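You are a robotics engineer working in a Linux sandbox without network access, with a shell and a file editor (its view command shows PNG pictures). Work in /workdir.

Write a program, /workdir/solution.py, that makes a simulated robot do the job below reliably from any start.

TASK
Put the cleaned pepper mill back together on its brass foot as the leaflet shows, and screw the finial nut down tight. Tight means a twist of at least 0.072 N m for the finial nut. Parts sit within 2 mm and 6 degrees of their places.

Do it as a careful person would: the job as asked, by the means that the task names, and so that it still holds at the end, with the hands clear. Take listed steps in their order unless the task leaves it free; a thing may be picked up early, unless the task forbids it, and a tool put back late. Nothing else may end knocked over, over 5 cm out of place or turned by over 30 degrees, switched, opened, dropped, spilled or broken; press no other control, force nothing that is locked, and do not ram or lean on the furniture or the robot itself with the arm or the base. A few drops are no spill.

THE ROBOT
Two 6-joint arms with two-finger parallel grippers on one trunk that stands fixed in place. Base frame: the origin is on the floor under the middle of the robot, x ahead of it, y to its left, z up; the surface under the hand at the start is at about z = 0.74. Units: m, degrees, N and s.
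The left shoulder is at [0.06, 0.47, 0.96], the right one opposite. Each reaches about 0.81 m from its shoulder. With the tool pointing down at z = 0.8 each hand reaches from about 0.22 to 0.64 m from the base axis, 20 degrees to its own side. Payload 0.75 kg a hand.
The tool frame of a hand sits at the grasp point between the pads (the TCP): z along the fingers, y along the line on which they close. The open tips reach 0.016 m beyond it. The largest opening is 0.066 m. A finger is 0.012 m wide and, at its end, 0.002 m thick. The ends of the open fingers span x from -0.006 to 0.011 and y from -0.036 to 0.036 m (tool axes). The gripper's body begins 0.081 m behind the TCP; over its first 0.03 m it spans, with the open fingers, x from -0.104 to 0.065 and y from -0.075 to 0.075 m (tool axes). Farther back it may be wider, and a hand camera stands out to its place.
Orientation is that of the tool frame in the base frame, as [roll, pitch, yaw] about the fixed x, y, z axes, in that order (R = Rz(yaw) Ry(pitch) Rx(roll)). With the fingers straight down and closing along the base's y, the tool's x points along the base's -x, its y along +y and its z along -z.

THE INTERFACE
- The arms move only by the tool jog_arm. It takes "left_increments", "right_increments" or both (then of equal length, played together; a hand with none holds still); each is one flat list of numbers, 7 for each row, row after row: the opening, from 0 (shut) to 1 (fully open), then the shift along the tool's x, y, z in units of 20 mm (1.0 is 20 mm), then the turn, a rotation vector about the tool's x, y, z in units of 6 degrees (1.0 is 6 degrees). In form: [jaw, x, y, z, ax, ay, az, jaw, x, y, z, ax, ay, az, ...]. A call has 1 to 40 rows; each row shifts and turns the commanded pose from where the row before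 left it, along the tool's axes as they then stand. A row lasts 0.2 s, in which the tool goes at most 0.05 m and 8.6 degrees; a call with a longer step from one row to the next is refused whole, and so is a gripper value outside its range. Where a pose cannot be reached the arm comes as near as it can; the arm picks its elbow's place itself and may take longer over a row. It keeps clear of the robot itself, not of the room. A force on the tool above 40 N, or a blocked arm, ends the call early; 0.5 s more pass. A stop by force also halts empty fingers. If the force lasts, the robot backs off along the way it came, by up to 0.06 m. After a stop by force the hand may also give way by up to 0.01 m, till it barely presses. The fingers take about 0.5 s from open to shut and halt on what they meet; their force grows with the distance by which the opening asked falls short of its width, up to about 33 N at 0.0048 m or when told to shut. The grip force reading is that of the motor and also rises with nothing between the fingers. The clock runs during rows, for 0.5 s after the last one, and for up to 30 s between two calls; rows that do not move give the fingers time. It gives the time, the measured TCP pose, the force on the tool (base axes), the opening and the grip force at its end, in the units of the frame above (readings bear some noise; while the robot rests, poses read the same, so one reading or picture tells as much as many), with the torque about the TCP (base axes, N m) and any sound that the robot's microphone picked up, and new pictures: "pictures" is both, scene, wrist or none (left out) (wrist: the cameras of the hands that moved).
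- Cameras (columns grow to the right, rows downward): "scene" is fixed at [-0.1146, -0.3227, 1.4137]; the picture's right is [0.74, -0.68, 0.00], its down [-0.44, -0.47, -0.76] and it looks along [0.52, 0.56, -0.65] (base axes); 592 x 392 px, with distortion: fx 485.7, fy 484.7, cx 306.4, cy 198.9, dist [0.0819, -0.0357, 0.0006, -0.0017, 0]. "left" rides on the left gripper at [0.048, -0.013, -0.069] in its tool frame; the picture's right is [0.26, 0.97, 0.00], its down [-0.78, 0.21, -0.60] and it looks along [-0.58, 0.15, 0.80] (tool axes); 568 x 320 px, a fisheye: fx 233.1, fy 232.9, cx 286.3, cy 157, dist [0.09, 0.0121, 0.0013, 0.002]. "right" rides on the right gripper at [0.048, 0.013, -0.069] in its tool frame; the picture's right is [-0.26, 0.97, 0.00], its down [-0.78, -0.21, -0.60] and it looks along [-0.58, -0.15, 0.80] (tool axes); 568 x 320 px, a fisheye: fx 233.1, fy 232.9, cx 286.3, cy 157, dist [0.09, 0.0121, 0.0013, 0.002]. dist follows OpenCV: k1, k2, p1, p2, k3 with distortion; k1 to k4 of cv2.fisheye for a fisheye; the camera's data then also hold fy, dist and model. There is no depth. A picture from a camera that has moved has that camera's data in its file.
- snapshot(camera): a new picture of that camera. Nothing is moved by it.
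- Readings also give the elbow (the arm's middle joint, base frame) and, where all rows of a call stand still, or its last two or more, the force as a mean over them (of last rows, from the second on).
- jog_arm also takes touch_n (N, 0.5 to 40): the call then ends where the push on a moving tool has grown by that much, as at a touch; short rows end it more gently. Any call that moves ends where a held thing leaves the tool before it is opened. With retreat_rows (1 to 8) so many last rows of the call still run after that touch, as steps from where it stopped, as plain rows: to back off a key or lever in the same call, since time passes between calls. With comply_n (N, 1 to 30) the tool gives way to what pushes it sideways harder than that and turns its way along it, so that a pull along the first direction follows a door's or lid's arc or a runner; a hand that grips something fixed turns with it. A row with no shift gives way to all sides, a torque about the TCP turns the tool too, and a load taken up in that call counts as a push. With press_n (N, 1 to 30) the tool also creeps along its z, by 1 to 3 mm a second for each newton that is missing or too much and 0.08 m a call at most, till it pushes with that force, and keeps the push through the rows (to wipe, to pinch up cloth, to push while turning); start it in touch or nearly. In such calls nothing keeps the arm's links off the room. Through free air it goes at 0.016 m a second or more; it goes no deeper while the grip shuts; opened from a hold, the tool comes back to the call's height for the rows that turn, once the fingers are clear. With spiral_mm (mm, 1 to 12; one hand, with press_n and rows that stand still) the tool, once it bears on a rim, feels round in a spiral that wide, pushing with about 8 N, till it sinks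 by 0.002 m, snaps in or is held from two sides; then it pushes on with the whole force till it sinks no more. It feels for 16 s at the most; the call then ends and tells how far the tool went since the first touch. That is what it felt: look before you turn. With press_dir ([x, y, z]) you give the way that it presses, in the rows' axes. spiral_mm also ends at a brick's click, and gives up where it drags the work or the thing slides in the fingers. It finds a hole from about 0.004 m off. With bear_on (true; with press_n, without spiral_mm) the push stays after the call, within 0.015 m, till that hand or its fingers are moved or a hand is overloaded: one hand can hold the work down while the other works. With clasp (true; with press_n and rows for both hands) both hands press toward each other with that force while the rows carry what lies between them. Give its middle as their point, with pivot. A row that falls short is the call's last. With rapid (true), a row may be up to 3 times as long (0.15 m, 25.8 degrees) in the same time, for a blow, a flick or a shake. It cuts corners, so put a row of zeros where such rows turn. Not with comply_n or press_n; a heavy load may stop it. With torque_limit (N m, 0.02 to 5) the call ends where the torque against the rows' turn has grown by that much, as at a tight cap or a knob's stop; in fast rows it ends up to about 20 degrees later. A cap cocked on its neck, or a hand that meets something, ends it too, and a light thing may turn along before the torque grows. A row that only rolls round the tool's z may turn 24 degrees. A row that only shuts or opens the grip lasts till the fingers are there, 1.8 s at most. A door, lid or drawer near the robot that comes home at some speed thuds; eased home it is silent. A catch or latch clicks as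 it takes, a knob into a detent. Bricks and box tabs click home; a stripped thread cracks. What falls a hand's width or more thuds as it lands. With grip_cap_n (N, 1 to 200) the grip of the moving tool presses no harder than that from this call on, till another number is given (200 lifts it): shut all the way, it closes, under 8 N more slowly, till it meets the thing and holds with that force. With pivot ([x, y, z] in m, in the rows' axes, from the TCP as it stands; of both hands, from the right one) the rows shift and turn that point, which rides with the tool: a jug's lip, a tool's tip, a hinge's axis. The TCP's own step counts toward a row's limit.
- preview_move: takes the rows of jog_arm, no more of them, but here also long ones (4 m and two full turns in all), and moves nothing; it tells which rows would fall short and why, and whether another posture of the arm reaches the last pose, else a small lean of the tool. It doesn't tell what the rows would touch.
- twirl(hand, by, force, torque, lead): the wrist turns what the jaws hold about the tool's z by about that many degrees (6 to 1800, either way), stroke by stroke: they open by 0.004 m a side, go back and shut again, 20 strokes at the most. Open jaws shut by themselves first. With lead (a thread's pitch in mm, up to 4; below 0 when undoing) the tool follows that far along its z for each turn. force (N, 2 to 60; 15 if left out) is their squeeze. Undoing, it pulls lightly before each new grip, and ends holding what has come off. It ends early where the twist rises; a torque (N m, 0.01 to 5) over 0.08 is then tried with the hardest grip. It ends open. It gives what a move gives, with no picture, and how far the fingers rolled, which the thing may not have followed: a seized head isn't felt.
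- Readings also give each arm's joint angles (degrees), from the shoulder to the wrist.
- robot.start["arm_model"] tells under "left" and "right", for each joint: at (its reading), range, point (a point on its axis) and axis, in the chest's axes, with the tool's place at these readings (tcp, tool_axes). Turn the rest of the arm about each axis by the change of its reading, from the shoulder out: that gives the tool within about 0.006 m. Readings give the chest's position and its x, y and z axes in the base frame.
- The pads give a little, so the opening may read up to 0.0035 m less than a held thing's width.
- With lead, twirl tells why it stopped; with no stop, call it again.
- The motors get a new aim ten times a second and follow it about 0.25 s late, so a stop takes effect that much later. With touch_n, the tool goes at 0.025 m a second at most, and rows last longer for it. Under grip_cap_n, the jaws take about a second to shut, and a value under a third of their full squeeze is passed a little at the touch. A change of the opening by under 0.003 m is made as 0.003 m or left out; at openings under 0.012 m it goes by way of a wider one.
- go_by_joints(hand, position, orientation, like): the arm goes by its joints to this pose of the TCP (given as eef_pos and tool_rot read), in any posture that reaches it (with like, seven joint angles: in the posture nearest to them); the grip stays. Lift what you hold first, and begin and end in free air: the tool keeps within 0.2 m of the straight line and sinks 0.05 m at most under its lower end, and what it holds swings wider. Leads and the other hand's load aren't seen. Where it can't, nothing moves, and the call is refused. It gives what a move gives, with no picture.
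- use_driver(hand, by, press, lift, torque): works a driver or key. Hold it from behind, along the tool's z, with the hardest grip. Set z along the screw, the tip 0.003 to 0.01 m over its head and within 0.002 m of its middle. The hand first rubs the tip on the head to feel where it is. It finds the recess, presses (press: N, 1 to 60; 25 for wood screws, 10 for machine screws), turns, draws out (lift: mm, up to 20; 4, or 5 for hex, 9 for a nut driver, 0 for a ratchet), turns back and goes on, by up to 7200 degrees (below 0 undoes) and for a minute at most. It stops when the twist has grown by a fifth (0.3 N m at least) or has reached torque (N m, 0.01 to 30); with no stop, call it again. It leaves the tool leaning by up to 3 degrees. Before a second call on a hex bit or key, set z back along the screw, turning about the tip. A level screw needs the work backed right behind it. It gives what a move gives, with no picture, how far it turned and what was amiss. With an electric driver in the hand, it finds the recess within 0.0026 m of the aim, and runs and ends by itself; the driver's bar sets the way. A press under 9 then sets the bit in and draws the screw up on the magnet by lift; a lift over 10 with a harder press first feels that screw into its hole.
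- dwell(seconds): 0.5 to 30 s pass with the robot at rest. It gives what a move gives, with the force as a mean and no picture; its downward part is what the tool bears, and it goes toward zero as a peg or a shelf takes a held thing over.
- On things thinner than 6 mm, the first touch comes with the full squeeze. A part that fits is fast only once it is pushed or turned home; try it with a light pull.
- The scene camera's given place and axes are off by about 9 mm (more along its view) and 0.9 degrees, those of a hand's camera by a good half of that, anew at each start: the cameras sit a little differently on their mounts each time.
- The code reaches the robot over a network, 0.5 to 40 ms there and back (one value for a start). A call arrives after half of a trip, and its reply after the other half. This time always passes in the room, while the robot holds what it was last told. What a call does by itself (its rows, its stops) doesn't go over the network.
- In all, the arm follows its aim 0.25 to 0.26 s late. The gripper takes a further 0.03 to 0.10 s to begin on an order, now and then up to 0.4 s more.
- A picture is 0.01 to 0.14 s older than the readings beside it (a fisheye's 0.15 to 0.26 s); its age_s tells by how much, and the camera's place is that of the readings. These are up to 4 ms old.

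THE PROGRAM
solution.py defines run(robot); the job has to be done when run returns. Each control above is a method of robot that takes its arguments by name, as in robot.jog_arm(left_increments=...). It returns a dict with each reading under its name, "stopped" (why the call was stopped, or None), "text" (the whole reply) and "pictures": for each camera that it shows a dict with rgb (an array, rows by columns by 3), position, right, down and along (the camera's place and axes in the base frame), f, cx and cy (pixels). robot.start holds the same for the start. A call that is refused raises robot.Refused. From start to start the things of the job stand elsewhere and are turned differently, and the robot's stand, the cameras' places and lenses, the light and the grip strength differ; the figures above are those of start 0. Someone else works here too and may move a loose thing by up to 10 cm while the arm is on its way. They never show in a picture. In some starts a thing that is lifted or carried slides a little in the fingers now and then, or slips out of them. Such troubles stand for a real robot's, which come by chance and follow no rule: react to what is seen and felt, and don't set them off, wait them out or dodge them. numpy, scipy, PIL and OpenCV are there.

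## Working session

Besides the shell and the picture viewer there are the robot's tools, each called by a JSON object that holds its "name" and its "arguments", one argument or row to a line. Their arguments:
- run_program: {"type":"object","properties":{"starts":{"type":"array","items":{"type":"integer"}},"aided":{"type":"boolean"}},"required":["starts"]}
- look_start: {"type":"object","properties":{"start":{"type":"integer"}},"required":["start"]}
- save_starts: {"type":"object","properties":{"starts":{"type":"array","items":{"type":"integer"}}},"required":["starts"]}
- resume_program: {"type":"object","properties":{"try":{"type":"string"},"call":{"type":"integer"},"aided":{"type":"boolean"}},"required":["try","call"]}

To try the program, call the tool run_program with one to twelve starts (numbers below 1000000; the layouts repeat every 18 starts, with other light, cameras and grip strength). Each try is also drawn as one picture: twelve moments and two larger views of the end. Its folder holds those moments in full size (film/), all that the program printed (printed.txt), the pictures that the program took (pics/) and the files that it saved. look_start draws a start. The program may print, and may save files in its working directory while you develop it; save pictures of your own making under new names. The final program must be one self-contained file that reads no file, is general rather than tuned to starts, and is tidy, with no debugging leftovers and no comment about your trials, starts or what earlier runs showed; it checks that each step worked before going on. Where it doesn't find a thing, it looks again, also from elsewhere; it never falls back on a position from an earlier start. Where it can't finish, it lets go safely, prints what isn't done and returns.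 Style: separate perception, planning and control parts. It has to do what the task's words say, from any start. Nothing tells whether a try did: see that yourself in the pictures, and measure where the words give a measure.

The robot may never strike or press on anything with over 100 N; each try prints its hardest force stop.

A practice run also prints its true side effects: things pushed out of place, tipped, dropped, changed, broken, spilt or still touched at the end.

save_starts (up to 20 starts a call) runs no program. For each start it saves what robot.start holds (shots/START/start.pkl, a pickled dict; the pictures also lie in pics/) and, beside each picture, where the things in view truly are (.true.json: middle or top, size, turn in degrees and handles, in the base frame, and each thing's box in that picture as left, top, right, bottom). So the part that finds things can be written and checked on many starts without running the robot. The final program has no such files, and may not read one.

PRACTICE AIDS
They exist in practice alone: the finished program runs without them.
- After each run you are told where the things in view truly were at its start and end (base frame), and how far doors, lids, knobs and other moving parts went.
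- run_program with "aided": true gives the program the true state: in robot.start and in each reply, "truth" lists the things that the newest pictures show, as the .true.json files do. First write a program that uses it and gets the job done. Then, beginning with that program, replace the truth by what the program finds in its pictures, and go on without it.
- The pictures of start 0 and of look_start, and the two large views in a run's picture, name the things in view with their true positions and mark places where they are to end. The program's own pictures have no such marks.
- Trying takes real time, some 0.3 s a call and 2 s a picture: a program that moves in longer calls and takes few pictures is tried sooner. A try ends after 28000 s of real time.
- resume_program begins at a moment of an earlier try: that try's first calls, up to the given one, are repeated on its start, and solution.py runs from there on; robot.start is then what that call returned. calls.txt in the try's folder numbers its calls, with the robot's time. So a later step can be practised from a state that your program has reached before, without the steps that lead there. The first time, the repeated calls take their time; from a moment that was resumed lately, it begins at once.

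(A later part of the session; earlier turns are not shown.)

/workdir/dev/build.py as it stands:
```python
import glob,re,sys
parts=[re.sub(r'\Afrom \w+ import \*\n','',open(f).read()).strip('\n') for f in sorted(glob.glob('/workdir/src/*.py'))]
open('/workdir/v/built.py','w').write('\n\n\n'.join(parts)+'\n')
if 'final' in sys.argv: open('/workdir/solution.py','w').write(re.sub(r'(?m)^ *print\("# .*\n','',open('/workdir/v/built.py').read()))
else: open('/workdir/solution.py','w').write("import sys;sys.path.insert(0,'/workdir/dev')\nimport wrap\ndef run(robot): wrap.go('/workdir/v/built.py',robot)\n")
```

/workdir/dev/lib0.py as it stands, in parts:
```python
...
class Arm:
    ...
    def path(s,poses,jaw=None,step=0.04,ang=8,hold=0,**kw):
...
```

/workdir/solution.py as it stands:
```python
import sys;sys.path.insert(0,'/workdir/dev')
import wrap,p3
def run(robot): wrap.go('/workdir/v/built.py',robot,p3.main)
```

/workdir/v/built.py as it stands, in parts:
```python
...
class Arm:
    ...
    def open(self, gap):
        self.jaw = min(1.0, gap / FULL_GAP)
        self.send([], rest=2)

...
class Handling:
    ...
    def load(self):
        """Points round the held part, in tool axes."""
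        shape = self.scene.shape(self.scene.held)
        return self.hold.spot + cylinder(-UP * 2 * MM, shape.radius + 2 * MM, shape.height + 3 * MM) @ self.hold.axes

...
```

{"name": "run_program", "arguments": {
  "starts": [86,84],
  "aided": true
}}

```text
start 86: the program ran to its end; ended at 210 s after 143 calls; force stops 0; side effects: pm plate is still touched; picture: runs/081_start86/film.png
truly, at the start (base frame, m): mill foot middle [0.469, 0.142, 0.807], turned 101.0 degrees; cone burr middle [0.405, 0.235, 0.749], turned -35.0 degrees; ring burr middle [0.456, 0.047, 0.747], turned 87.0 degrees; spring middle [0.401, -0.001, 0.748], turned 68.0 degrees; shaft guide middle [0.479, 0.233, 0.744], turned 116.0 degrees; tall barrel middle [0.388, 0.316, 0.764], turned 168.0 degrees; brass band middle [0.326, -0.037, 0.746], turned 115.0 degrees; short barrel middle [0.349, 0.148, 0.754], turned 96.0 degrees; drive plate middle [0.46, -0.068, 0.746], turned -9.0 degrees; mill head middle [0.497, 0.341, 0.756], turned -81.0 degrees; finial nut middle [0.456, 0.432, 0.75], turned -141.0 degrees; pepper mill leaflet middle [0.656, 0.103, 0.873], turned -90.0 degrees; blue napkin middle [0.4, -0.411, 0.759], its own corners [[0.316, -0.414, 0.75], [0.394, -0.519, 0.742], [0.442, -0.312, 0.76], [0.369, -0.293, 0.743]], 21% lying open
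truly, at the end (base frame, m): mill foot middle [0.468, 0.137, 0.807], turned 96.0 degrees; cone burr middle [0.405, 0.235, 0.749], turned -35.0 degrees; ring burr middle [0.456, 0.047, 0.747], turned 87.0 degrees; spring middle [0.401, -0.001, 0.748], turned 68.0 degrees; shaft guide middle [0.479, 0.233, 0.744], turned 116.0 degrees; tall barrel middle [0.388, 0.316, 0.764], turned 168.0 degrees; brass band middle [0.326, -0.037, 0.746], turned 115.0 degrees; short barrel middle [0.349, 0.148, 0.754], turned 96.0 degrees; drive plate middle [0.467, 0.137, 0.818], turned 98.0 degrees; mill head middle [0.497, 0.341, 0.756], turned -81.0 degrees; finial nut middle [0.456, 0.432, 0.75], turned -141.0 degrees; pepper mill leaflet middle [0.656, 0.103, 0.873], turned -90.0 degrees; blue napkin middle [0.4, -0.411, 0.759], its own corners [[0.316, -0.414, 0.75], [0.394, -0.519, 0.742], [0.442, -0.312, 0.76], [0.369, -0.293, 0.743]], 21% lying open
  ! 117 fetch/take/lift ['stopped in row 6 (left hand): the held thing left the tool; the commanded pose is now the measured one']
117 Trying again, since the left arm stopped: stopped in row 6 (left hand): the held thing left the tool; the commanded pose is now the measured one.
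done
calls 143

start 84: the program ran to its end; ended at 107 s after 80 calls; force stops 0; side effects: pm plate is still touched; picture: runs/081_start84/film.png
truly, at the start (base frame, m): mill foot middle [0.438, 0.183, 0.807], turned 86.0 degrees; cone burr middle [0.263, 0.445, 0.749], turned -163.0 degrees; ring burr middle [0.312, -0.102, 0.747], turned 120.0 degrees; spring middle [0.465, 0.268, 0.748], turned -137.0 degrees; shaft guide middle [0.444, 0.106, 0.744], turned 112.0 degrees; tall barrel middle [0.373, 0.453, 0.764], turned 114.0 degrees; brass band middle [0.27, 0.03, 0.746], turned -20.0 degrees; short barrel middle [0.475, -0.107, 0.754], turned 150.0 degrees; drive plate middle [0.349, 0.298, 0.746], turned -10.0 degrees; mill head middle [0.313, 0.222, 0.756], turned 98.0 degrees; finial nut middle [0.348, -0.029, 0.75], turned 134.0 degrees; pepper mill leaflet middle [0.606, 0.198, 0.873], turned -91.0 degrees; blue napkin middle [0.35, -0.411, 0.759], its own corners [[0.266, -0.414, 0.75], [0.344, -0.519, 0.742], [0.392, -0.312, 0.76], [0.319, -0.293, 0.743]], 21% lying open
truly, at the end (base frame, m): mill foot middle [0.442, 0.185, 0.807], turned 93.0 degrees; cone burr middle [0.263, 0.445, 0.749], turned -163.0 degrees; ring burr middle [0.312, -0.102, 0.747], turned 120.0 degrees; spring middle [0.465, 0.268, 0.748], turned -137.0 degrees; shaft guide middle [0.444, 0.106, 0.744], turned 112.0 degrees; tall barrel middle [0.373, 0.453, 0.764], turned 114.0 degrees; brass band middle [0.27, 0.03, 0.746], turned -20.0 degrees; short barrel middle [0.475, -0.107, 0.754], turned 150.0 degrees; drive plate middle [0.443, 0.185, 0.82], turned 5.0 degrees; mill head middle [0.313, 0.222, 0.756], turned 98.0 degrees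; finial nut middle [0.348, -0.029, 0.75], turned 134.0 degrees; pepper mill leaflet middle [0.606, 0.198, 0.873], turned -91.0 degrees; blue napkin middle [0.35, -0.411, 0.759], its own corners [[0.266, -0.414, 0.75], [0.344, -0.519, 0.742], [0.392, -0.312, 0.76], [0.319, -0.293, 0.743]], 21% lying open
done
calls 80
```

```bash
cd /workdir; for r in runs/081_start8*; do cat $r/trace.txt; python - <<E
import pickle,numpy as np
np.set_printoptions(precision=1,suppress=True,linewidth=200)
L=pickle.load(open('$r/log.pkl','rb'))
for e in L:
    if e['k']=='move' and ('lower' in e['w'] or 'align' in e['w']):
        p,a=e['pose'];s=e['spot']
        print(e['n'],'%.0f'%e['t'],e['w'][-24:],(p+a@s-[0,0,.74])*1e3,'gap %.1f'%(e['gap']*1e3),e['f'])
E
done
```

```text
57 # take drive plate left yaw -30 tilt 0 room 16 at [36. 30.]
76 # align drive plate
62 79 align [456.9 168.9 198.8] gap 16.7 [-10.8, 9.5, -2.8]
64 81 align [455.7 170.  154.4] gap 16.7 [0.9, -2.1, 3.4]
66 82 align/line [445.1 184.3 151.7] gap 16.7 [10.6, -9.3, -0.3]
68 84 align/sink [445.2 186.3 139.1] gap 16.7 [-1.5, 1.2, 2.4]
69 85 align/trim [446.3 184.7 138.8] gap 16.7 [-0.1, -1.2, 2.3]
70 86 lower/sink [446.3 184.4 133.8] gap 16.7 [1.0, -1.1, 8.3]
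71 88 lower/sink [447.5 183.3 132.6] gap 16.7 [2.3, -2.5, 14.2]
72 91 lower/work_past/wiggle [446.8 184.  132.8] gap 16.7 [2.9, -1.8, 12.1]
73 94 lower/work_past/wiggle [442.3 186.7 122.2] gap 16.7 [3.4, -3.7, 3.3]
74 96 lower/sink [445.6 182.6 120. ] gap 16.7 [0.4, -1.8, 11.9]
75 97 lower/work_past/grip [445.5 182.6 120. ] gap 16.7 [-0.2, -0.4, 12.0]
76 100 lower/work_past/wiggle [441.4 187.8 110.7] gap 16.4 [1.9, -1.7, 4.1]
77 102 lower/sink [444.4 186.2  99.3] gap 16.4 [1.6, -0.7, 2.9]
78 103 lower/sink [444.  184.9  83.7] gap 16.4 [0.1, -1.8, 3.5]
79 104 lower/sink [444.1 185.4  75.1] gap 16.4 [-2.2, 0.1, 2.6]
80 107 lower/wiggle [446.3 185.3  73.8] gap 16.4 [-0.3, 0.6, 2.3]
57 # take drive plate right yaw 45 tilt 0 room 28 at [46. -6.]
81 # set_down right yaw 81 tilt 0 room 24 at [29.  4.]
93 # take drive plate left yaw -62 tilt 0 room 23 at [29.  4.]
117 Trying again, since the left arm stopped: stopped in row 6 (left hand): the held thing left the tool; the commanded pose is now the measured one.
124 # examine drive plate
148 # take drive plate left yaw -62 tilt 0 room 23 at [29.  4.]
164 # align drive plate
194 # hop [ -1.3   4.6 -12.2]
118 167 align [483.9 135.8 197.9] gap 16.6 [-15.2, 11.8, -4.1]
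120 170 align [483.3 132.2 154.8] gap 16.6 [1.7, -0.6, 3.7]
122 171 align/line [465.9 138.2 152.1] gap 16.6 [15.0, -10.3, -0.1]
124 172 align/sink [465.6 138.3 140.8] gap 16.6 [2.3, -1.1, 2.8]
125 174 lower/sink [465.  138.7 133.1] gap 16.6 [-2.0, 2.1, 5.4]
126 175 lower/sink [467.4 136.9 133.2] gap 16.6 [4.8, -4.3, 15.3]
127 178 lower/work_past/wiggle [464.4 139.  132.7] gap 16.6 [4.3, -5.1, 13.9]
128 182 lower/work_past/wiggle [465.  138.3 132.7] gap 16.6 [4.2, -2.9, 13.4]
129 185 lower/work_past/wiggle [464.9 138.4 132.7] gap 16.6 [-6.3, 5.1, 9.7]
130 186 _past/feel_for_tip/relax [464.9 138.4 132.9] gap 16.6 [-1.0, 1.4, -1.0]
131 188 k_past/feel_for_tip/line [467.2 138.9 143.7] gap 16.6 [-12.0, 9.3, -2.0]
132 188 k_past/feel_for_tip/trim [471.  138.6 144. ] gap 16.6 [-10.9, 8.9, -1.6]
133 189 k_past/feel_for_tip/trim [469.8 139.3 144. ] gap 16.6 [-7.8, 5.8, -2.0]
134 191 k_past/feel_for_tip/sink [469.5 140.  124.6] gap 16.6 [1.3, -0.8, 4.4]
135 194 past/feel_for_tip/wiggle [467.7 143.3 120.5] gap 16.6 [-5.6, 4.7, 0.2]
136 195 lower/sink [471.7 138.7 120.9] gap 16.6 [0.1, 0.5, 15.4]
137 196 lower/work_past/grip [473.1 138.  120.8] gap 16.5 [4.2, -2.3, 15.5]
138 200 lower/work_past/wiggle [468.4 143.5 119.5] gap 16.5 [1.3, 1.3, 11.8]
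139 204 lower/work_past/wiggle [466.5 142.3 108.1] gap 16.5 [-1.8, 2.0, 2.6]
140 205 lower/sink [469.  139.   97.7] gap 16.5 [2.5, -0.2, 4.1]
141 206 lower/sink [468.3 139.5  82.9] gap 16.5 [2.5, -0.3, 3.6]
142 208 lower/sink [468.1 139.2  74.5] gap 16.5 [2.2, -0.5, 3.7]
143 210 lower/wiggle [465.9 140.   70.8] gap 16.5 [-5.0, 5.6, 0.5]
```

```bash
cd /workdir; python dev/build.py final; python -m py_compile solution.py; awk 'length>120' solution.py | wc -l; grep -n "print(\|open(\"\|import " solution.py; cp solution.py bak/solution_082.py; cp -r src bak/src_082
```

```text
0
6:import contextlib
7:import copy
8:import functools
9:import itertools
10:import math
11:from dataclasses import dataclass, replace
13:import cv2
14:import numpy as np
15:from scipy.spatial.distance import cdist
16:from scipy.spatial.transform import Rotation
1903:            print("The mill is together and its nut is tight.")
1917:                print("Trying again, since %s." % trouble)
1924:        print("Giving up, since %s. Not done: %s." % (trouble, ", ".join(undone) or "clear the hands away"))
```

{"name": "run_program", "arguments": {
  "starts": [93,94,95,96,97,98,99,100,101,102,103,110]
}}

```text
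start 93: the program ran to its end; ended at 975 s after 674 calls; force stops 0; side effects: none; picture: runs/082_start93/film.png
truly, at the start (base frame, m): mill foot middle [0.312, 0.234, 0.807], turned 97.0 degrees; cone burr middle [0.455, 0.169, 0.749], turned -139.0 degrees; ring burr middle [0.464, 0.065, 0.747], turned 124.0 degrees; spring middle [0.389, 0.148, 0.748], turned 145.0 degrees; shaft guide middle [0.404, -0.108, 0.744], turned 130.0 degrees; tall barrel middle [0.301, 0.396, 0.764], turned 47.0 degrees; brass band middle [0.41, -0.027, 0.746], turned -111.0 degrees; short barrel middle [0.522, -0.168, 0.754], turned -31.0 degrees; drive plate middle [0.405, 0.096, 0.746], turned -5.0 degrees; mill head middle [0.466, 0.294, 0.756], turned 30.0 degrees; finial nut middle [0.397, 0.34, 0.75], turned 149.0 degrees; pepper mill leaflet middle [0.673, 0.158, 0.873], turned -90.0 degrees
truly, at the end (base frame, m): mill foot middle [0.283, 0.007, 0.807], turned -79.0 degrees; tall barrel middle [0.283, 0.007, 0.776], turned -142.0 degrees; brass band middle [0.282, 0.007, 0.8], turned 116.0 degrees; short barrel middle [0.282, 0.007, 0.815], turned -146.0 degrees; mill head middle [0.283, 0.007, 0.847], turned -156.0 degrees; finial nut middle [0.283, 0.007, 0.873], turned -17.0 degrees; blue napkin middle [0.4, -0.411, 0.759], its own corners [[0.316, -0.414, 0.75], [0.394, -0.519, 0.742], [0.442, -0.312, 0.76], [0.369, -0.293, 0.743]], 21% lying open; folded orange t-shirt middle [0.362, 0.815, 0.771], turned -89.0 degrees; folded orange t-shirt middle [0.365, 0.819, 0.75], turned -91.0 degrees
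Trying again, since the left arm stopped: stopped in row 7 (left hand): the held thing left the tool; the commanded pose is now the measured one.
Trying again, since the finial nut is not where it was.
The mill is together and its nut is tight.

start 94: the program ran to its end; ended at 1046 s after 725 calls; force stops 0; side effects: none; picture: runs/082_start94/film.png
truly, at the start (base frame, m): mill foot middle [0.372, 0.28, 0.807], turned 112.0 degrees; cone burr middle [0.451, 0.042, 0.749], turned -145.0 degrees; ring burr middle [0.526, -0.053, 0.747], turned -147.0 degrees; spring middle [0.293, 0.36, 0.748], turned -134.0 degrees; shaft guide middle [0.31, 0.027, 0.744], turned -146.0 degrees; tall barrel middle [0.409, 0.154, 0.764], turned 142.0 degrees; brass band middle [0.344, -0.124, 0.746], turned -64.0 degrees; short barrel middle [0.448, -0.066, 0.754], turned -113.0 degrees; drive plate middle [0.445, -0.204, 0.746], turned -100.0 degrees; mill head middle [0.508, 0.13, 0.756], turned 167.0 degrees; finial nut middle [0.27, 0.306, 0.75], turned -65.0 degrees; pepper mill leaflet middle [0.683, 0.14, 0.873], turned -90.0 degrees; blue napkin middle [0.4, -0.411, 0.759], its own corners [[0.316, -0.414, 0.75], [0.394, -0.519, 0.742], [0.442, -0.312, 0.76], [0.369, -0.293, 0.743]], 21% lying open
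truly, at the end (base frame, m): mill foot middle [0.367, 0.279, 0.807], turned 36.0 degrees; tall barrel middle [0.367, 0.279, 0.776], turned 79.0 degrees; brass band middle [0.367, 0.279, 0.8], turned -94.0 degrees; short barrel middle [0.367, 0.279, 0.815], turned -140.0 degrees; mill head middle [0.367, 0.279, 0.847], turned 115.0 degrees; finial nut middle [0.367, 0.279, 0.873], turned -90.0 degrees; blue napkin middle [0.4, -0.411, 0.759], its own corners [[0.316, -0.414, 0.75], [0.394, -0.519, 0.742], [0.442, -0.312, 0.76], [0.369, -0.293, 0.743]], 21% lying open; folded orange t-shirt middle [0.362, 0.815, 0.771], turned -89.0 degrees; folded orange t-shirt middle [0.365, 0.819, 0.75], turned -91.0 degrees
Trying again, since the spring is not where it was.
The mill is together and its nut is tight.

start 95: the program ran to its end; ended at 1048 s after 724 calls; force stops 0; side effects: none; picture: runs/082_start95/film.png
truly, at the start (base frame, m): mill foot middle [0.563, -0.039, 0.807], turned 46.0 degrees; cone burr middle [0.435, 0.026, 0.749], turned 116.0 degrees; ring burr middle [0.48, 0.334, 0.747], turned 68.0 degrees; spring middle [0.492, 0.158, 0.748], turned 176.0 degrees; shaft guide middle [0.448, 0.264, 0.744], turned 70.0 degrees; tall barrel middle [0.561, 0.415, 0.764], turned 175.0 degrees; brass band middle [0.372, -0.08, 0.746], turned 94.0 degrees; short barrel middle [0.417, 0.098, 0.754], turned -79.0 degrees; drive plate middle [0.332, 0.079, 0.746], turned -112.0 degrees; mill head middle [0.513, 0.097, 0.756], turned -11.0 degrees; finial nut middle [0.519, 0.25, 0.75], turned -137.0 degrees; pepper mill leaflet middle [0.731, 0.221, 0.873], turned -91.0 degrees
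truly, at the end (base frame, m): mill foot middle [0.33, 0.357, 0.807], turned -108.0 degrees; tall barrel middle [0.33, 0.357, 0.776], turned 64.0 degrees; brass band middle [0.33, 0.357, 0.8], turned -2.0 degrees; short barrel middle [0.331, 0.357, 0.815], turned 149.0 degrees; mill head middle [0.33, 0.356, 0.847], turned -133.0 degrees; finial nut middle [0.33, 0.357, 0.873], turned 138.0 degrees; blue napkin middle [0.45, -0.361, 0.759], its own corners [[0.366, -0.363, 0.75], [0.444, -0.469, 0.742], [0.492, -0.262, 0.76], [0.42, -0.243, 0.743]], 21% lying open
Trying again, since the right arm stopped: stopped in row 7 (right hand): the held thing left the tool; the commanded pose is now the measured one.
Trying again, since the right arm stopped: stopped in row 6 (right hand): the held thing left the tool; the commanded pose is now the measured one.
The mill is together and its nut is tight.

start 96: the program ran to its end; ended at 1012 s after 683 calls; force stops 0; side effects: none; picture: runs/082_start96/film.png
truly, at the start (base frame, m): mill foot middle [0.349, -0.084, 0.807], turned -136.0 degrees; cone burr middle [0.37, 0.352, 0.749], turned -124.0 degrees; ring burr middle [0.258, -0.079, 0.747], turned -57.0 degrees; spring middle [0.471, 0.005, 0.748], turned -127.0 degrees; shaft guide middle [0.558, -0.172, 0.744], turned 101.0 degrees; tall barrel middle [0.295, 0.32, 0.764], turned 92.0 degrees; brass band middle [0.345, -0.191, 0.746], turned 60.0 degrees; short barrel middle [0.342, 0.057, 0.754], turned -90.0 degrees; drive plate middle [0.445, 0.074, 0.746], turned -62.0 degrees; mill head middle [0.248, 0.191, 0.756], turned 179.0 degrees; finial nut middle [0.4, 0.246, 0.75], turned -111.0 degrees; blue napkin middle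 [0.35, -0.461, 0.759], its own corners [[0.266, -0.464, 0.75], [0.344, -0.569, 0.742], [0.392, -0.362, 0.76], [0.319, -0.343, 0.743]], 21% lying open; pepper mill leaflet middle [0.626, 0.086, 0.873], turned -91.0 degrees
truly, at the end (base frame, m): mill foot middle [0.226, 0.018, 0.807], turned 150.0 degrees; tall barrel middle [0.226, 0.018, 0.776], turned 25.0 degrees; brass band middle [0.226, 0.018, 0.8], turned -64.0 degrees; short barrel middle [0.226, 0.019, 0.815], turned -157.0 degrees; mill head middle [0.226, 0.018, 0.847], turned -129.0 degrees; finial nut middle [0.226, 0.018, 0.873], turned 158.0 degrees; blue napkin middle [0.35, -0.461, 0.759], its own corners [[0.266, -0.464, 0.75], [0.344, -0.569, 0.742], [0.392, -0.362, 0.76], [0.319, -0.343, 0.743]], 21% lying open; folded orange t-shirt middle [0.312, 0.765, 0.771], turned -89.0 degrees; folded orange t-shirt middle [0.315, 0.769, 0.75], turned -91.0 degrees
The mill is together and its nut is tight.

start 97: the program ran to its end; ended at 1025 s after 701 calls; force stops 0; side effects: none; picture: runs/082_start97/film.png
truly, at the start (base frame, m): mill foot middle [0.461, 0.131, 0.807], turned 164.0 degrees; cone burr middle [0.287, 0.088, 0.749], turned -9.0 degrees; ring burr middle [0.41, -0.006, 0.747], turned -31.0 degrees; spring middle [0.544, 0.133, 0.748], turned -127.0 degrees; shaft guide middle [0.338, 0.049, 0.744], turned -15.0 degrees; tall barrel middle [0.381, 0.217, 0.764], turned 94.0 degrees; brass band middle [0.303, -0.151, 0.746], turned -91.0 degrees; short barrel middle [0.426, -0.171, 0.754], turned -139.0 degrees; drive plate middle [0.538, -0.116, 0.746], turned 119.0 degrees; mill head middle [0.328, 0.316, 0.756], turned 150.0 degrees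; finial nut middle [0.523, 0.22, 0.75], turned -154.0 degrees; pepper mill leaflet middle [0.679, 0.126, 0.873], turned -91.0 degrees; blue napkin middle [0.4, -0.411, 0.759], its own corners [[0.316, -0.413, 0.75], [0.394, -0.519, 0.742], [0.442, -0.312, 0.76], [0.37, -0.293, 0.743]], 21% lying open
truly, at the end (base frame, m): mill foot middle [0.278, -0.036, 0.807], turned 51.0 degrees; tall barrel middle [0.277, -0.036, 0.776], turned -65.0 degrees; brass band middle [0.277, -0.036, 0.8], turned -155.0 degrees; short barrel middle [0.276, -0.036, 0.815], turned 170.0 degrees; mill head middle [0.278, -0.036, 0.847], turned -6.0 degrees; finial nut middle [0.278, -0.036, 0.873], turned -157.0 degrees; blue napkin middle [0.4, -0.411, 0.759], its own corners [[0.316, -0.413, 0.75], [0.394, -0.519, 0.742], [0.442, -0.312, 0.76], [0.37, -0.293, 0.743]], 21% lying open; folded orange t-shirt middle [0.362, 0.815, 0.771], turned -89.0 degrees; folded orange t-shirt middle [0.365, 0.82, 0.75], turned -91.0 degrees
Trying again, since the right arm stopped: stopped in row 7 (right hand): the held thing left the tool; the commanded pose is now the measured one.
Trying again, since the ring burr is not where it was.
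Trying again, since the right arm stopped: stopped in row 7 (right hand): the held thing left the tool; the commanded pose is now the measured one.
The mill is together and its nut is tight.

start 98: the program ran to its end; ended at 1024 s after 681 calls; force stops 0; side effects: none; picture: runs/082_start98/film.png
truly, at the start (base frame, m): mill foot middle [0.292, 0.102, 0.807], turned 14.0 degrees; cone burr middle [0.238, 0.218, 0.749], turned 63.0 degrees; ring burr middle [0.418, 0.163, 0.747], turned -15.0 degrees; spring middle [0.482, 0.246, 0.748], turned 3.0 degrees; shaft guide middle [0.316, -0.088, 0.744], turned -21.0 degrees; tall barrel middle [0.316, 0.315, 0.764], turned 85.0 degrees; brass band middle [0.446, 0.072, 0.746], turned -176.0 degrees; short barrel middle [0.382, -0.195, 0.754], turned 82.0 degrees; drive plate middle [0.453, -0.032, 0.746], turned -108.0 degrees; mill head middle [0.519, 0.369, 0.756], turned -113.0 degrees; finial nut middle [0.405, 0.29, 0.75], turned 95.0 degrees; pepper mill leaflet middle [0.624, 0.09, 0.873], turned -90.0 degrees
truly, at the end (base frame, m): mill foot middle [0.215, 0.004, 0.807], turned -74.0 degrees; tall barrel middle [0.215, 0.004, 0.776], turned 18.0 degrees; brass band middle [0.215, 0.003, 0.8], turned 116.0 degrees; short barrel middle [0.216, 0.003, 0.815], turned -55.0 degrees; mill head middle [0.215, 0.004, 0.847], turned -145.0 degrees; finial nut middle [0.215, 0.004, 0.873], turned -22.0 degrees; blue napkin middle [0.35, -0.461, 0.759], its own corners [[0.266, -0.464, 0.75], [0.344, -0.569, 0.742], [0.392, -0.362, 0.76], [0.319, -0.343, 0.743]], 21% lying open
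Trying again, since the brass band is not where it was.
The mill is together and its nut is tight.

start 99: the program ran to its end; ended at 972 s after 670 calls; force stops 0; side effects: none; picture: runs/082_start99/film.png
truly, at the start (base frame, m): mill foot middle [0.514, 0.109, 0.807], turned 105.0 degrees; cone burr middle [0.464, -0.013, 0.749], turned -139.0 degrees; ring burr middle [0.402, 0.025, 0.747], turned 134.0 degrees; spring middle [0.352, 0.061, 0.748], turned -91.0 degrees; shaft guide middle [0.527, 0.018, 0.744], turned 50.0 degrees; tall barrel middle [0.398, 0.251, 0.764], turned -172.0 degrees; brass band middle [0.327, -0.142, 0.746], turned -107.0 degrees; short barrel middle [0.435, -0.081, 0.754], turned 0.0 degrees; drive plate middle [0.431, 0.117, 0.746], turned -180.0 degrees; mill head middle [0.35, 0.351, 0.756], turned 124.0 degrees; finial nut middle [0.286, 0.435, 0.75], turned 39.0 degrees; pepper mill leaflet middle [0.674, 0.14, 0.873], turned -90.0 degrees
truly, at the end (base frame, m): mill foot middle [0.274, -0.015, 0.807], turned 14.0 degrees; tall barrel middle [0.274, -0.015, 0.776], turned 53.0 degrees; brass band middle [0.273, -0.015, 0.8], turned 162.0 degrees; short barrel middle [0.273, -0.014, 0.815], turned -86.0 degrees; mill head middle [0.274, -0.015, 0.847], turned -22.0 degrees; finial nut middle [0.274, -0.015, 0.873], turned -91.0 degrees; blue napkin middle [0.4, -0.411, 0.759], its own corners [[0.316, -0.414, 0.75], [0.394, -0.519, 0.742], [0.442, -0.312, 0.76], [0.369, -0.293, 0.743]], 21% lying open; folded orange t-shirt middle [0.362, 0.815, 0.771], turned -89.0 degrees; folded orange t-shirt middle [0.365, 0.819, 0.75], turned -91.0 degrees
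Trying again, since the cone burr is not where it was.
The mill is together and its nut is tight.

start 100: the program ran to its end; ended at 1046 s after 735 calls; force stops 0; side effects: none; picture: runs/082_start100/film.png
truly, at the start (base frame, m): mill foot middle [0.294, -0.085, 0.807], turned -21.0 degrees; cone burr middle [0.356, 0.029, 0.749], turned 101.0 degrees; ring burr middle [0.465, 0.098, 0.747], turned 130.0 degrees; spring middle [0.319, 0.003, 0.748], turned -96.0 degrees; shaft guide middle [0.46, 0.182, 0.744], turned -124.0 degrees; tall barrel middle [0.511, 0.278, 0.764], turned 8.0 degrees; brass band middle [0.467, -0.122, 0.746], turned 9.0 degrees; short barrel middle [0.531, -0.034, 0.754], turned 166.0 degrees; drive plate middle [0.311, 0.107, 0.746], turned -93.0 degrees; mill head middle [0.434, 0.383, 0.756], turned -130.0 degrees; finial nut middle [0.46, 0.028, 0.75], turned -168.0 degrees; pepper mill leaflet middle [0.684, 0.137, 0.873], turned -90.0 degrees; blue napkin middle [0.4, -0.411, 0.759], its own corners [[0.316, -0.414, 0.75], [0.394, -0.519, 0.742], [0.442, -0.312, 0.76], [0.369, -0.293, 0.743]], 21% lying open
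truly, at the end (base frame, m): mill foot middle [0.28, 0.21, 0.807], turned -131.0 degrees; tall barrel middle [0.28, 0.209, 0.776], turned 14.0 degrees; brass band middle [0.28, 0.21, 0.8], turned -76.0 degrees; short barrel middle [0.281, 0.21, 0.815], turned 108.0 degrees; mill head middle [0.28, 0.21, 0.847], turned 69.0 degrees; finial nut middle [0.28, 0.21, 0.873], turned 106.0 degrees; blue napkin middle [0.4, -0.411, 0.759], its own corners [[0.316, -0.414, 0.75], [0.394, -0.519, 0.742], [0.442, -0.312, 0.76], [0.369, -0.293, 0.743]], 21% lying open; folded orange t-shirt middle [0.362, 0.815, 0.771], turned -89.0 degrees; folded orange t-shirt middle [0.365, 0.819, 0.75], turned -91.0 degrees
Trying again, since the tall barrel is not where it was.
Trying again, since the tall barrel is not where it was.
The mill is together and its nut is tight.

start 101: the program ran to its end; ended at 914 s after 649 calls; force stops 0; side effects: none; picture: runs/082_start101/film.png
truly, at the start (base frame, m): mill foot middle [0.292, 0.012, 0.807], turned -49.0 degrees; cone burr middle [0.236, 0.173, 0.749], turned 69.0 degrees; ring burr middle [0.276, 0.095, 0.747], turned -86.0 degrees; spring middle [0.418, 0.132, 0.748], turned -10.0 degrees; shaft guide middle [0.337, 0.162, 0.744], turned -101.0 degrees; tall barrel middle [0.251, 0.323, 0.764], turned 82.0 degrees; brass band middle [0.297, -0.148, 0.746], turned 12.0 degrees; short barrel middle [0.395, -0.065, 0.754], turned 131.0 degrees; drive plate middle [0.222, 0.247, 0.746], turned 171.0 degrees; mill head middle [0.339, 0.285, 0.756], turned 63.0 degrees; finial nut middle [0.433, 0.31, 0.75], turned 32.0 degrees; pepper mill leaflet middle [0.574, 0.14, 0.873], turned -90.0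 degrees
truly, at the end (base frame, m): mill foot middle [0.277, 0.015, 0.807], turned -143.0 degrees; tall barrel middle [0.277, 0.015, 0.776], turned 106.0 degrees; brass band middle [0.277, 0.015, 0.8], turned -64.0 degrees; short barrel middle [0.277, 0.015, 0.815], turned 41.0 degrees; mill head middle [0.278, 0.015, 0.847], turned -58.0 degrees; finial nut middle [0.277, 0.015, 0.873], turned 54.0 degrees; blue napkin middle [0.3, -0.411, 0.759], its own corners [[0.216, -0.414, 0.75], [0.294, -0.519, 0.742], [0.342, -0.312, 0.76], [0.269, -0.293, 0.743]], 21% lying open; folded orange t-shirt middle [0.262, 0.815, 0.771], turned -89.0 degrees; folded orange t-shirt middle [0.265, 0.819, 0.75], turned -91.0 degrees
The mill is together and its nut is tight.

start 102: the program ran to its end; ended at 965 s after 662 calls; force stops 0; side effects: none; picture: runs/082_start102/film.png
truly, at the start (base frame, m): mill foot middle [0.438, 0.183, 0.807], turned 86.0 degrees; cone burr middle [0.263, 0.445, 0.749], turned -163.0 degrees; ring burr middle [0.312, -0.102, 0.747], turned 120.0 degrees; spring middle [0.465, 0.268, 0.748], turned -137.0 degrees; shaft guide middle [0.444, 0.106, 0.744], turned 112.0 degrees; tall barrel middle [0.373, 0.453, 0.764], turned 114.0 degrees; brass band middle [0.27, 0.03, 0.746], turned -20.0 degrees; short barrel middle [0.475, -0.107, 0.754], turned 150.0 degrees; drive plate middle [0.349, 0.298, 0.746], turned -10.0 degrees; mill head middle [0.313, 0.222, 0.756], turned 98.0 degrees; finial nut middle [0.348, -0.029, 0.75], turned 134.0 degrees; pepper mill leaflet middle [0.606, 0.198, 0.873], turned -91.0 degrees; blue napkin middle [0.35, -0.411, 0.759], its own corners [[0.266, -0.414, 0.75],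 [0.344, -0.519, 0.742], [0.392, -0.312, 0.76], [0.319, -0.293, 0.743]], 21% lying open
truly, at the end (base frame, m): mill foot middle [0.426, 0.176, 0.807], turned 0.0 degrees; tall barrel middle [0.426, 0.176, 0.776], turned -23.0 degrees; brass band middle [0.426, 0.177, 0.8], turned -112.0 degrees; short barrel middle [0.426, 0.177, 0.815], turned 87.0 degrees; mill head middle [0.427, 0.176, 0.847], turned 30.0 degrees; finial nut middle [0.426, 0.176, 0.873], turned 117.0 degrees; blue napkin middle [0.35, -0.411, 0.759], its own corners [[0.266, -0.414, 0.75], [0.344, -0.519, 0.742], [0.392, -0.312, 0.76], [0.319, -0.293, 0.743]], 21% lying open; folded orange t-shirt middle [0.312, 0.815, 0.771], turned -89.0 degrees; folded orange t-shirt middle [0.315, 0.819, 0.75], turned -91.0 degrees
The mill is together and its nut is tight.

start 103: the program ran to its end; ended at 1000 s after 663 calls; force stops 0; side effects: none; picture: runs/082_start103/film.png
truly, at the start (base frame, m): mill foot middle [0.444, 0.077, 0.807], turned -33.0 degrees; cone burr middle [0.463, 0.162, 0.749], turned 61.0 degrees; ring burr middle [0.232, -0.036, 0.747], turned -77.0 degrees; spring middle [0.453, 0.373, 0.748], turned -167.0 degrees; shaft guide middle [0.305, 0.139, 0.744], turned 67.0 degrees; tall barrel middle [0.28, 0.233, 0.764], turned -15.0 degrees; brass band middle [0.382, 0.188, 0.746], turned 30.0 degrees; short barrel middle [0.455, -0.096, 0.754], turned 108.0 degrees; drive plate middle [0.519, -0.174, 0.746], turned -111.0 degrees; mill head middle [0.349, 0.406, 0.756], turned -34.0 degrees; finial nut middle [0.371, 0.046, 0.75], turned -2.0 degrees; pepper mill leaflet middle [0.62, 0.087, 0.873], turned -90.0 degrees
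truly, at the end (base frame, m): mill foot middle [0.234, 0.055, 0.807], turned 135.0 degrees; tall barrel middle [0.234, 0.055, 0.776], turned -126.0 degrees; brass band middle [0.234, 0.056, 0.8], turned -87.0 degrees; short barrel middle [0.234, 0.056, 0.815], turned -128.0 degrees; mill head middle [0.234, 0.054, 0.847], turned 173.0 degrees; finial nut middle [0.234, 0.055, 0.873], turned -128.0 degrees; blue napkin middle [0.35, -0.461, 0.759], its own corners [[0.266, -0.464, 0.75], [0.344, -0.569, 0.742], [0.392, -0.362, 0.76], [0.319, -0.343, 0.743]], 21% lying open
The mill is together and its nut is tight.

start 110: the program ran to its end; ended at 3760 s after 2403 calls; force stops 0; side effects: none; picture: runs/082_start110/film.png
truly, at the start (base frame, m): mill foot middle [0.493, 0.209, 0.807], turned 115.0 degrees; cone burr middle [0.395, 0.151, 0.749], turned 91.0 degrees; ring burr middle [0.36, 0.028, 0.747], turned -175.0 degrees; spring middle [0.43, 0.413, 0.748], turned -140.0 degrees; shaft guide middle [0.456, 0.123, 0.744], turned 46.0 degrees; tall barrel middle [0.327, 0.433, 0.764], turned 59.0 degrees; brass band middle [0.528, -0.114, 0.746], turned -92.0 degrees; short barrel middle [0.453, 0.047, 0.754], turned 5.0 degrees; drive plate middle [0.359, -0.079, 0.746], turned -168.0 degrees; mill head middle [0.312, 0.211, 0.756], turned -43.0 degrees; finial nut middle [0.423, 0.231, 0.75], turned 86.0 degrees; pepper mill leaflet middle [0.674, 0.082, 0.873], turned -90.0 degrees; blue napkin middle [0.4, -0.411, 0.759], its own corners [[0.316, -0.414, 0.75], [0.394, -0.519, 0.742], [0.442, -0.312, 0.76], [0.369, -0.293, 0.743]], 21% lying open
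truly, at the end (base frame, m): mill foot middle [0.492, 0.211, 0.807], turned 109.0 degrees; cone burr middle [0.493, 0.211, 0.76], turned 20.0 degrees; ring burr middle [0.492, 0.211, 0.759], turned -151.0 degrees; spring middle [0.43, 0.413, 0.748], turned -140.0 degrees; shaft guide middle [0.456, 0.123, 0.744], turned 46.0 degrees; tall barrel middle [0.327, 0.433, 0.764], turned 59.0 degrees; brass band middle [0.528, -0.114, 0.746], turned -92.0 degrees; short barrel middle [0.453, 0.047, 0.754], turned 5.0 degrees; drive plate middle [0.359, -0.079, 0.746], turned -168.0 degrees; mill head middle [0.312, 0.211, 0.756], turned -43.0 degrees; finial nut middle [0.423, 0.231, 0.75], turned 86.0 degrees; blue napkin middle [0.4, -0.411, 0.759], its own corners [[0.316, -0.414, 0.75], [0.394, -0.519, 0.742], [0.442, -0.312, 0.76], [0.369, -0.293, 0.743]], 21% lying open
Trying again, since the spring is not to be seen on the shaft.
Trying again, since the spring is not to be seen on the shaft.
Trying again, since the fingers have missed the spring.
Trying again, since the fingers have missed the spring.
Trying again, since the spring is not where it seemed to be.
Trying again, since the spring is not to be seen on the shaft.
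Trying again, since the spring is not to be seen on the shaft.
Giving up, since the spring is not to be seen on the shaft. Not done: fit the spring, fit the shaft guide, fit the tall barrel, fit the brass band, fit the short barrel, fit the drive plate, fit the mill head, fit the finial nut, tighten the nut.
```

```bash
cd /workdir; cmp solution.py runs/082_start110/solution.py && cmp solution.py bak/solution_082.py && echo same; python - <<'E'
import glob,cv2,numpy as np,os
fs=sorted(glob.glob('runs/082_start110/pics/*left.png'),key=lambda f:int(os.path.basename(f).split('_')[0]))
a=cv2.imread('runs/082_start110/film.png')[600:,:]
b=cv2.imread('runs/082_start103/film.png')[600:,:]
c=np.hstack([cv2.resize(cv2.imread(f),(640,360)) for f in fs[1:3]])
cv2.imwrite('v/m.png',np.vstack([a,c,b]))
E
```

```text
same
```

View /workdir/v/m.png

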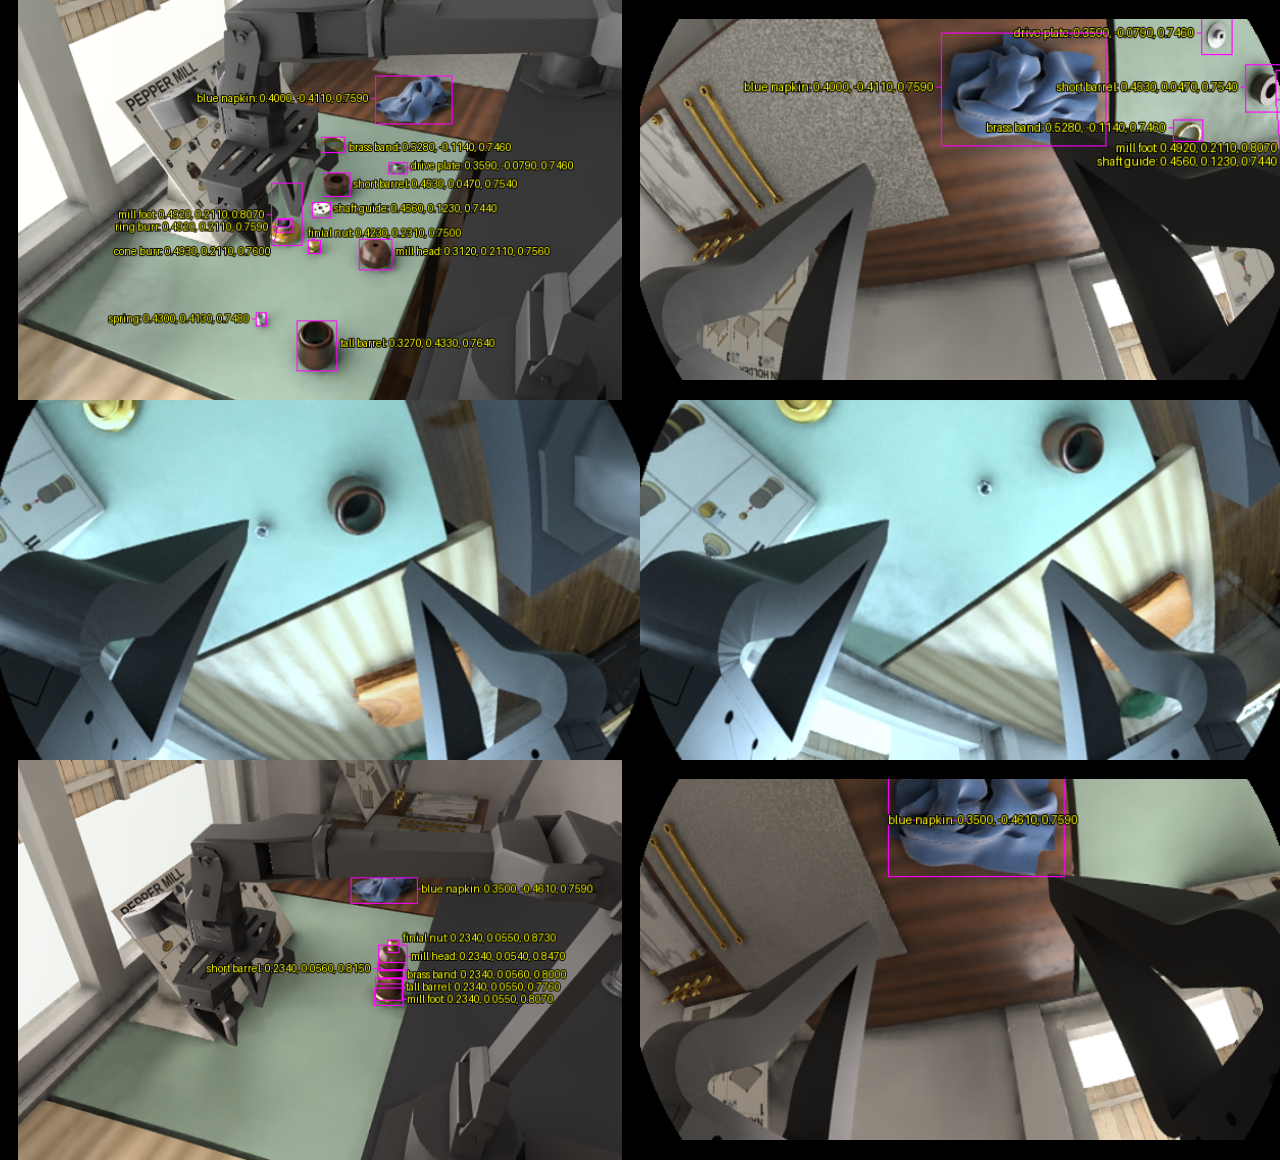

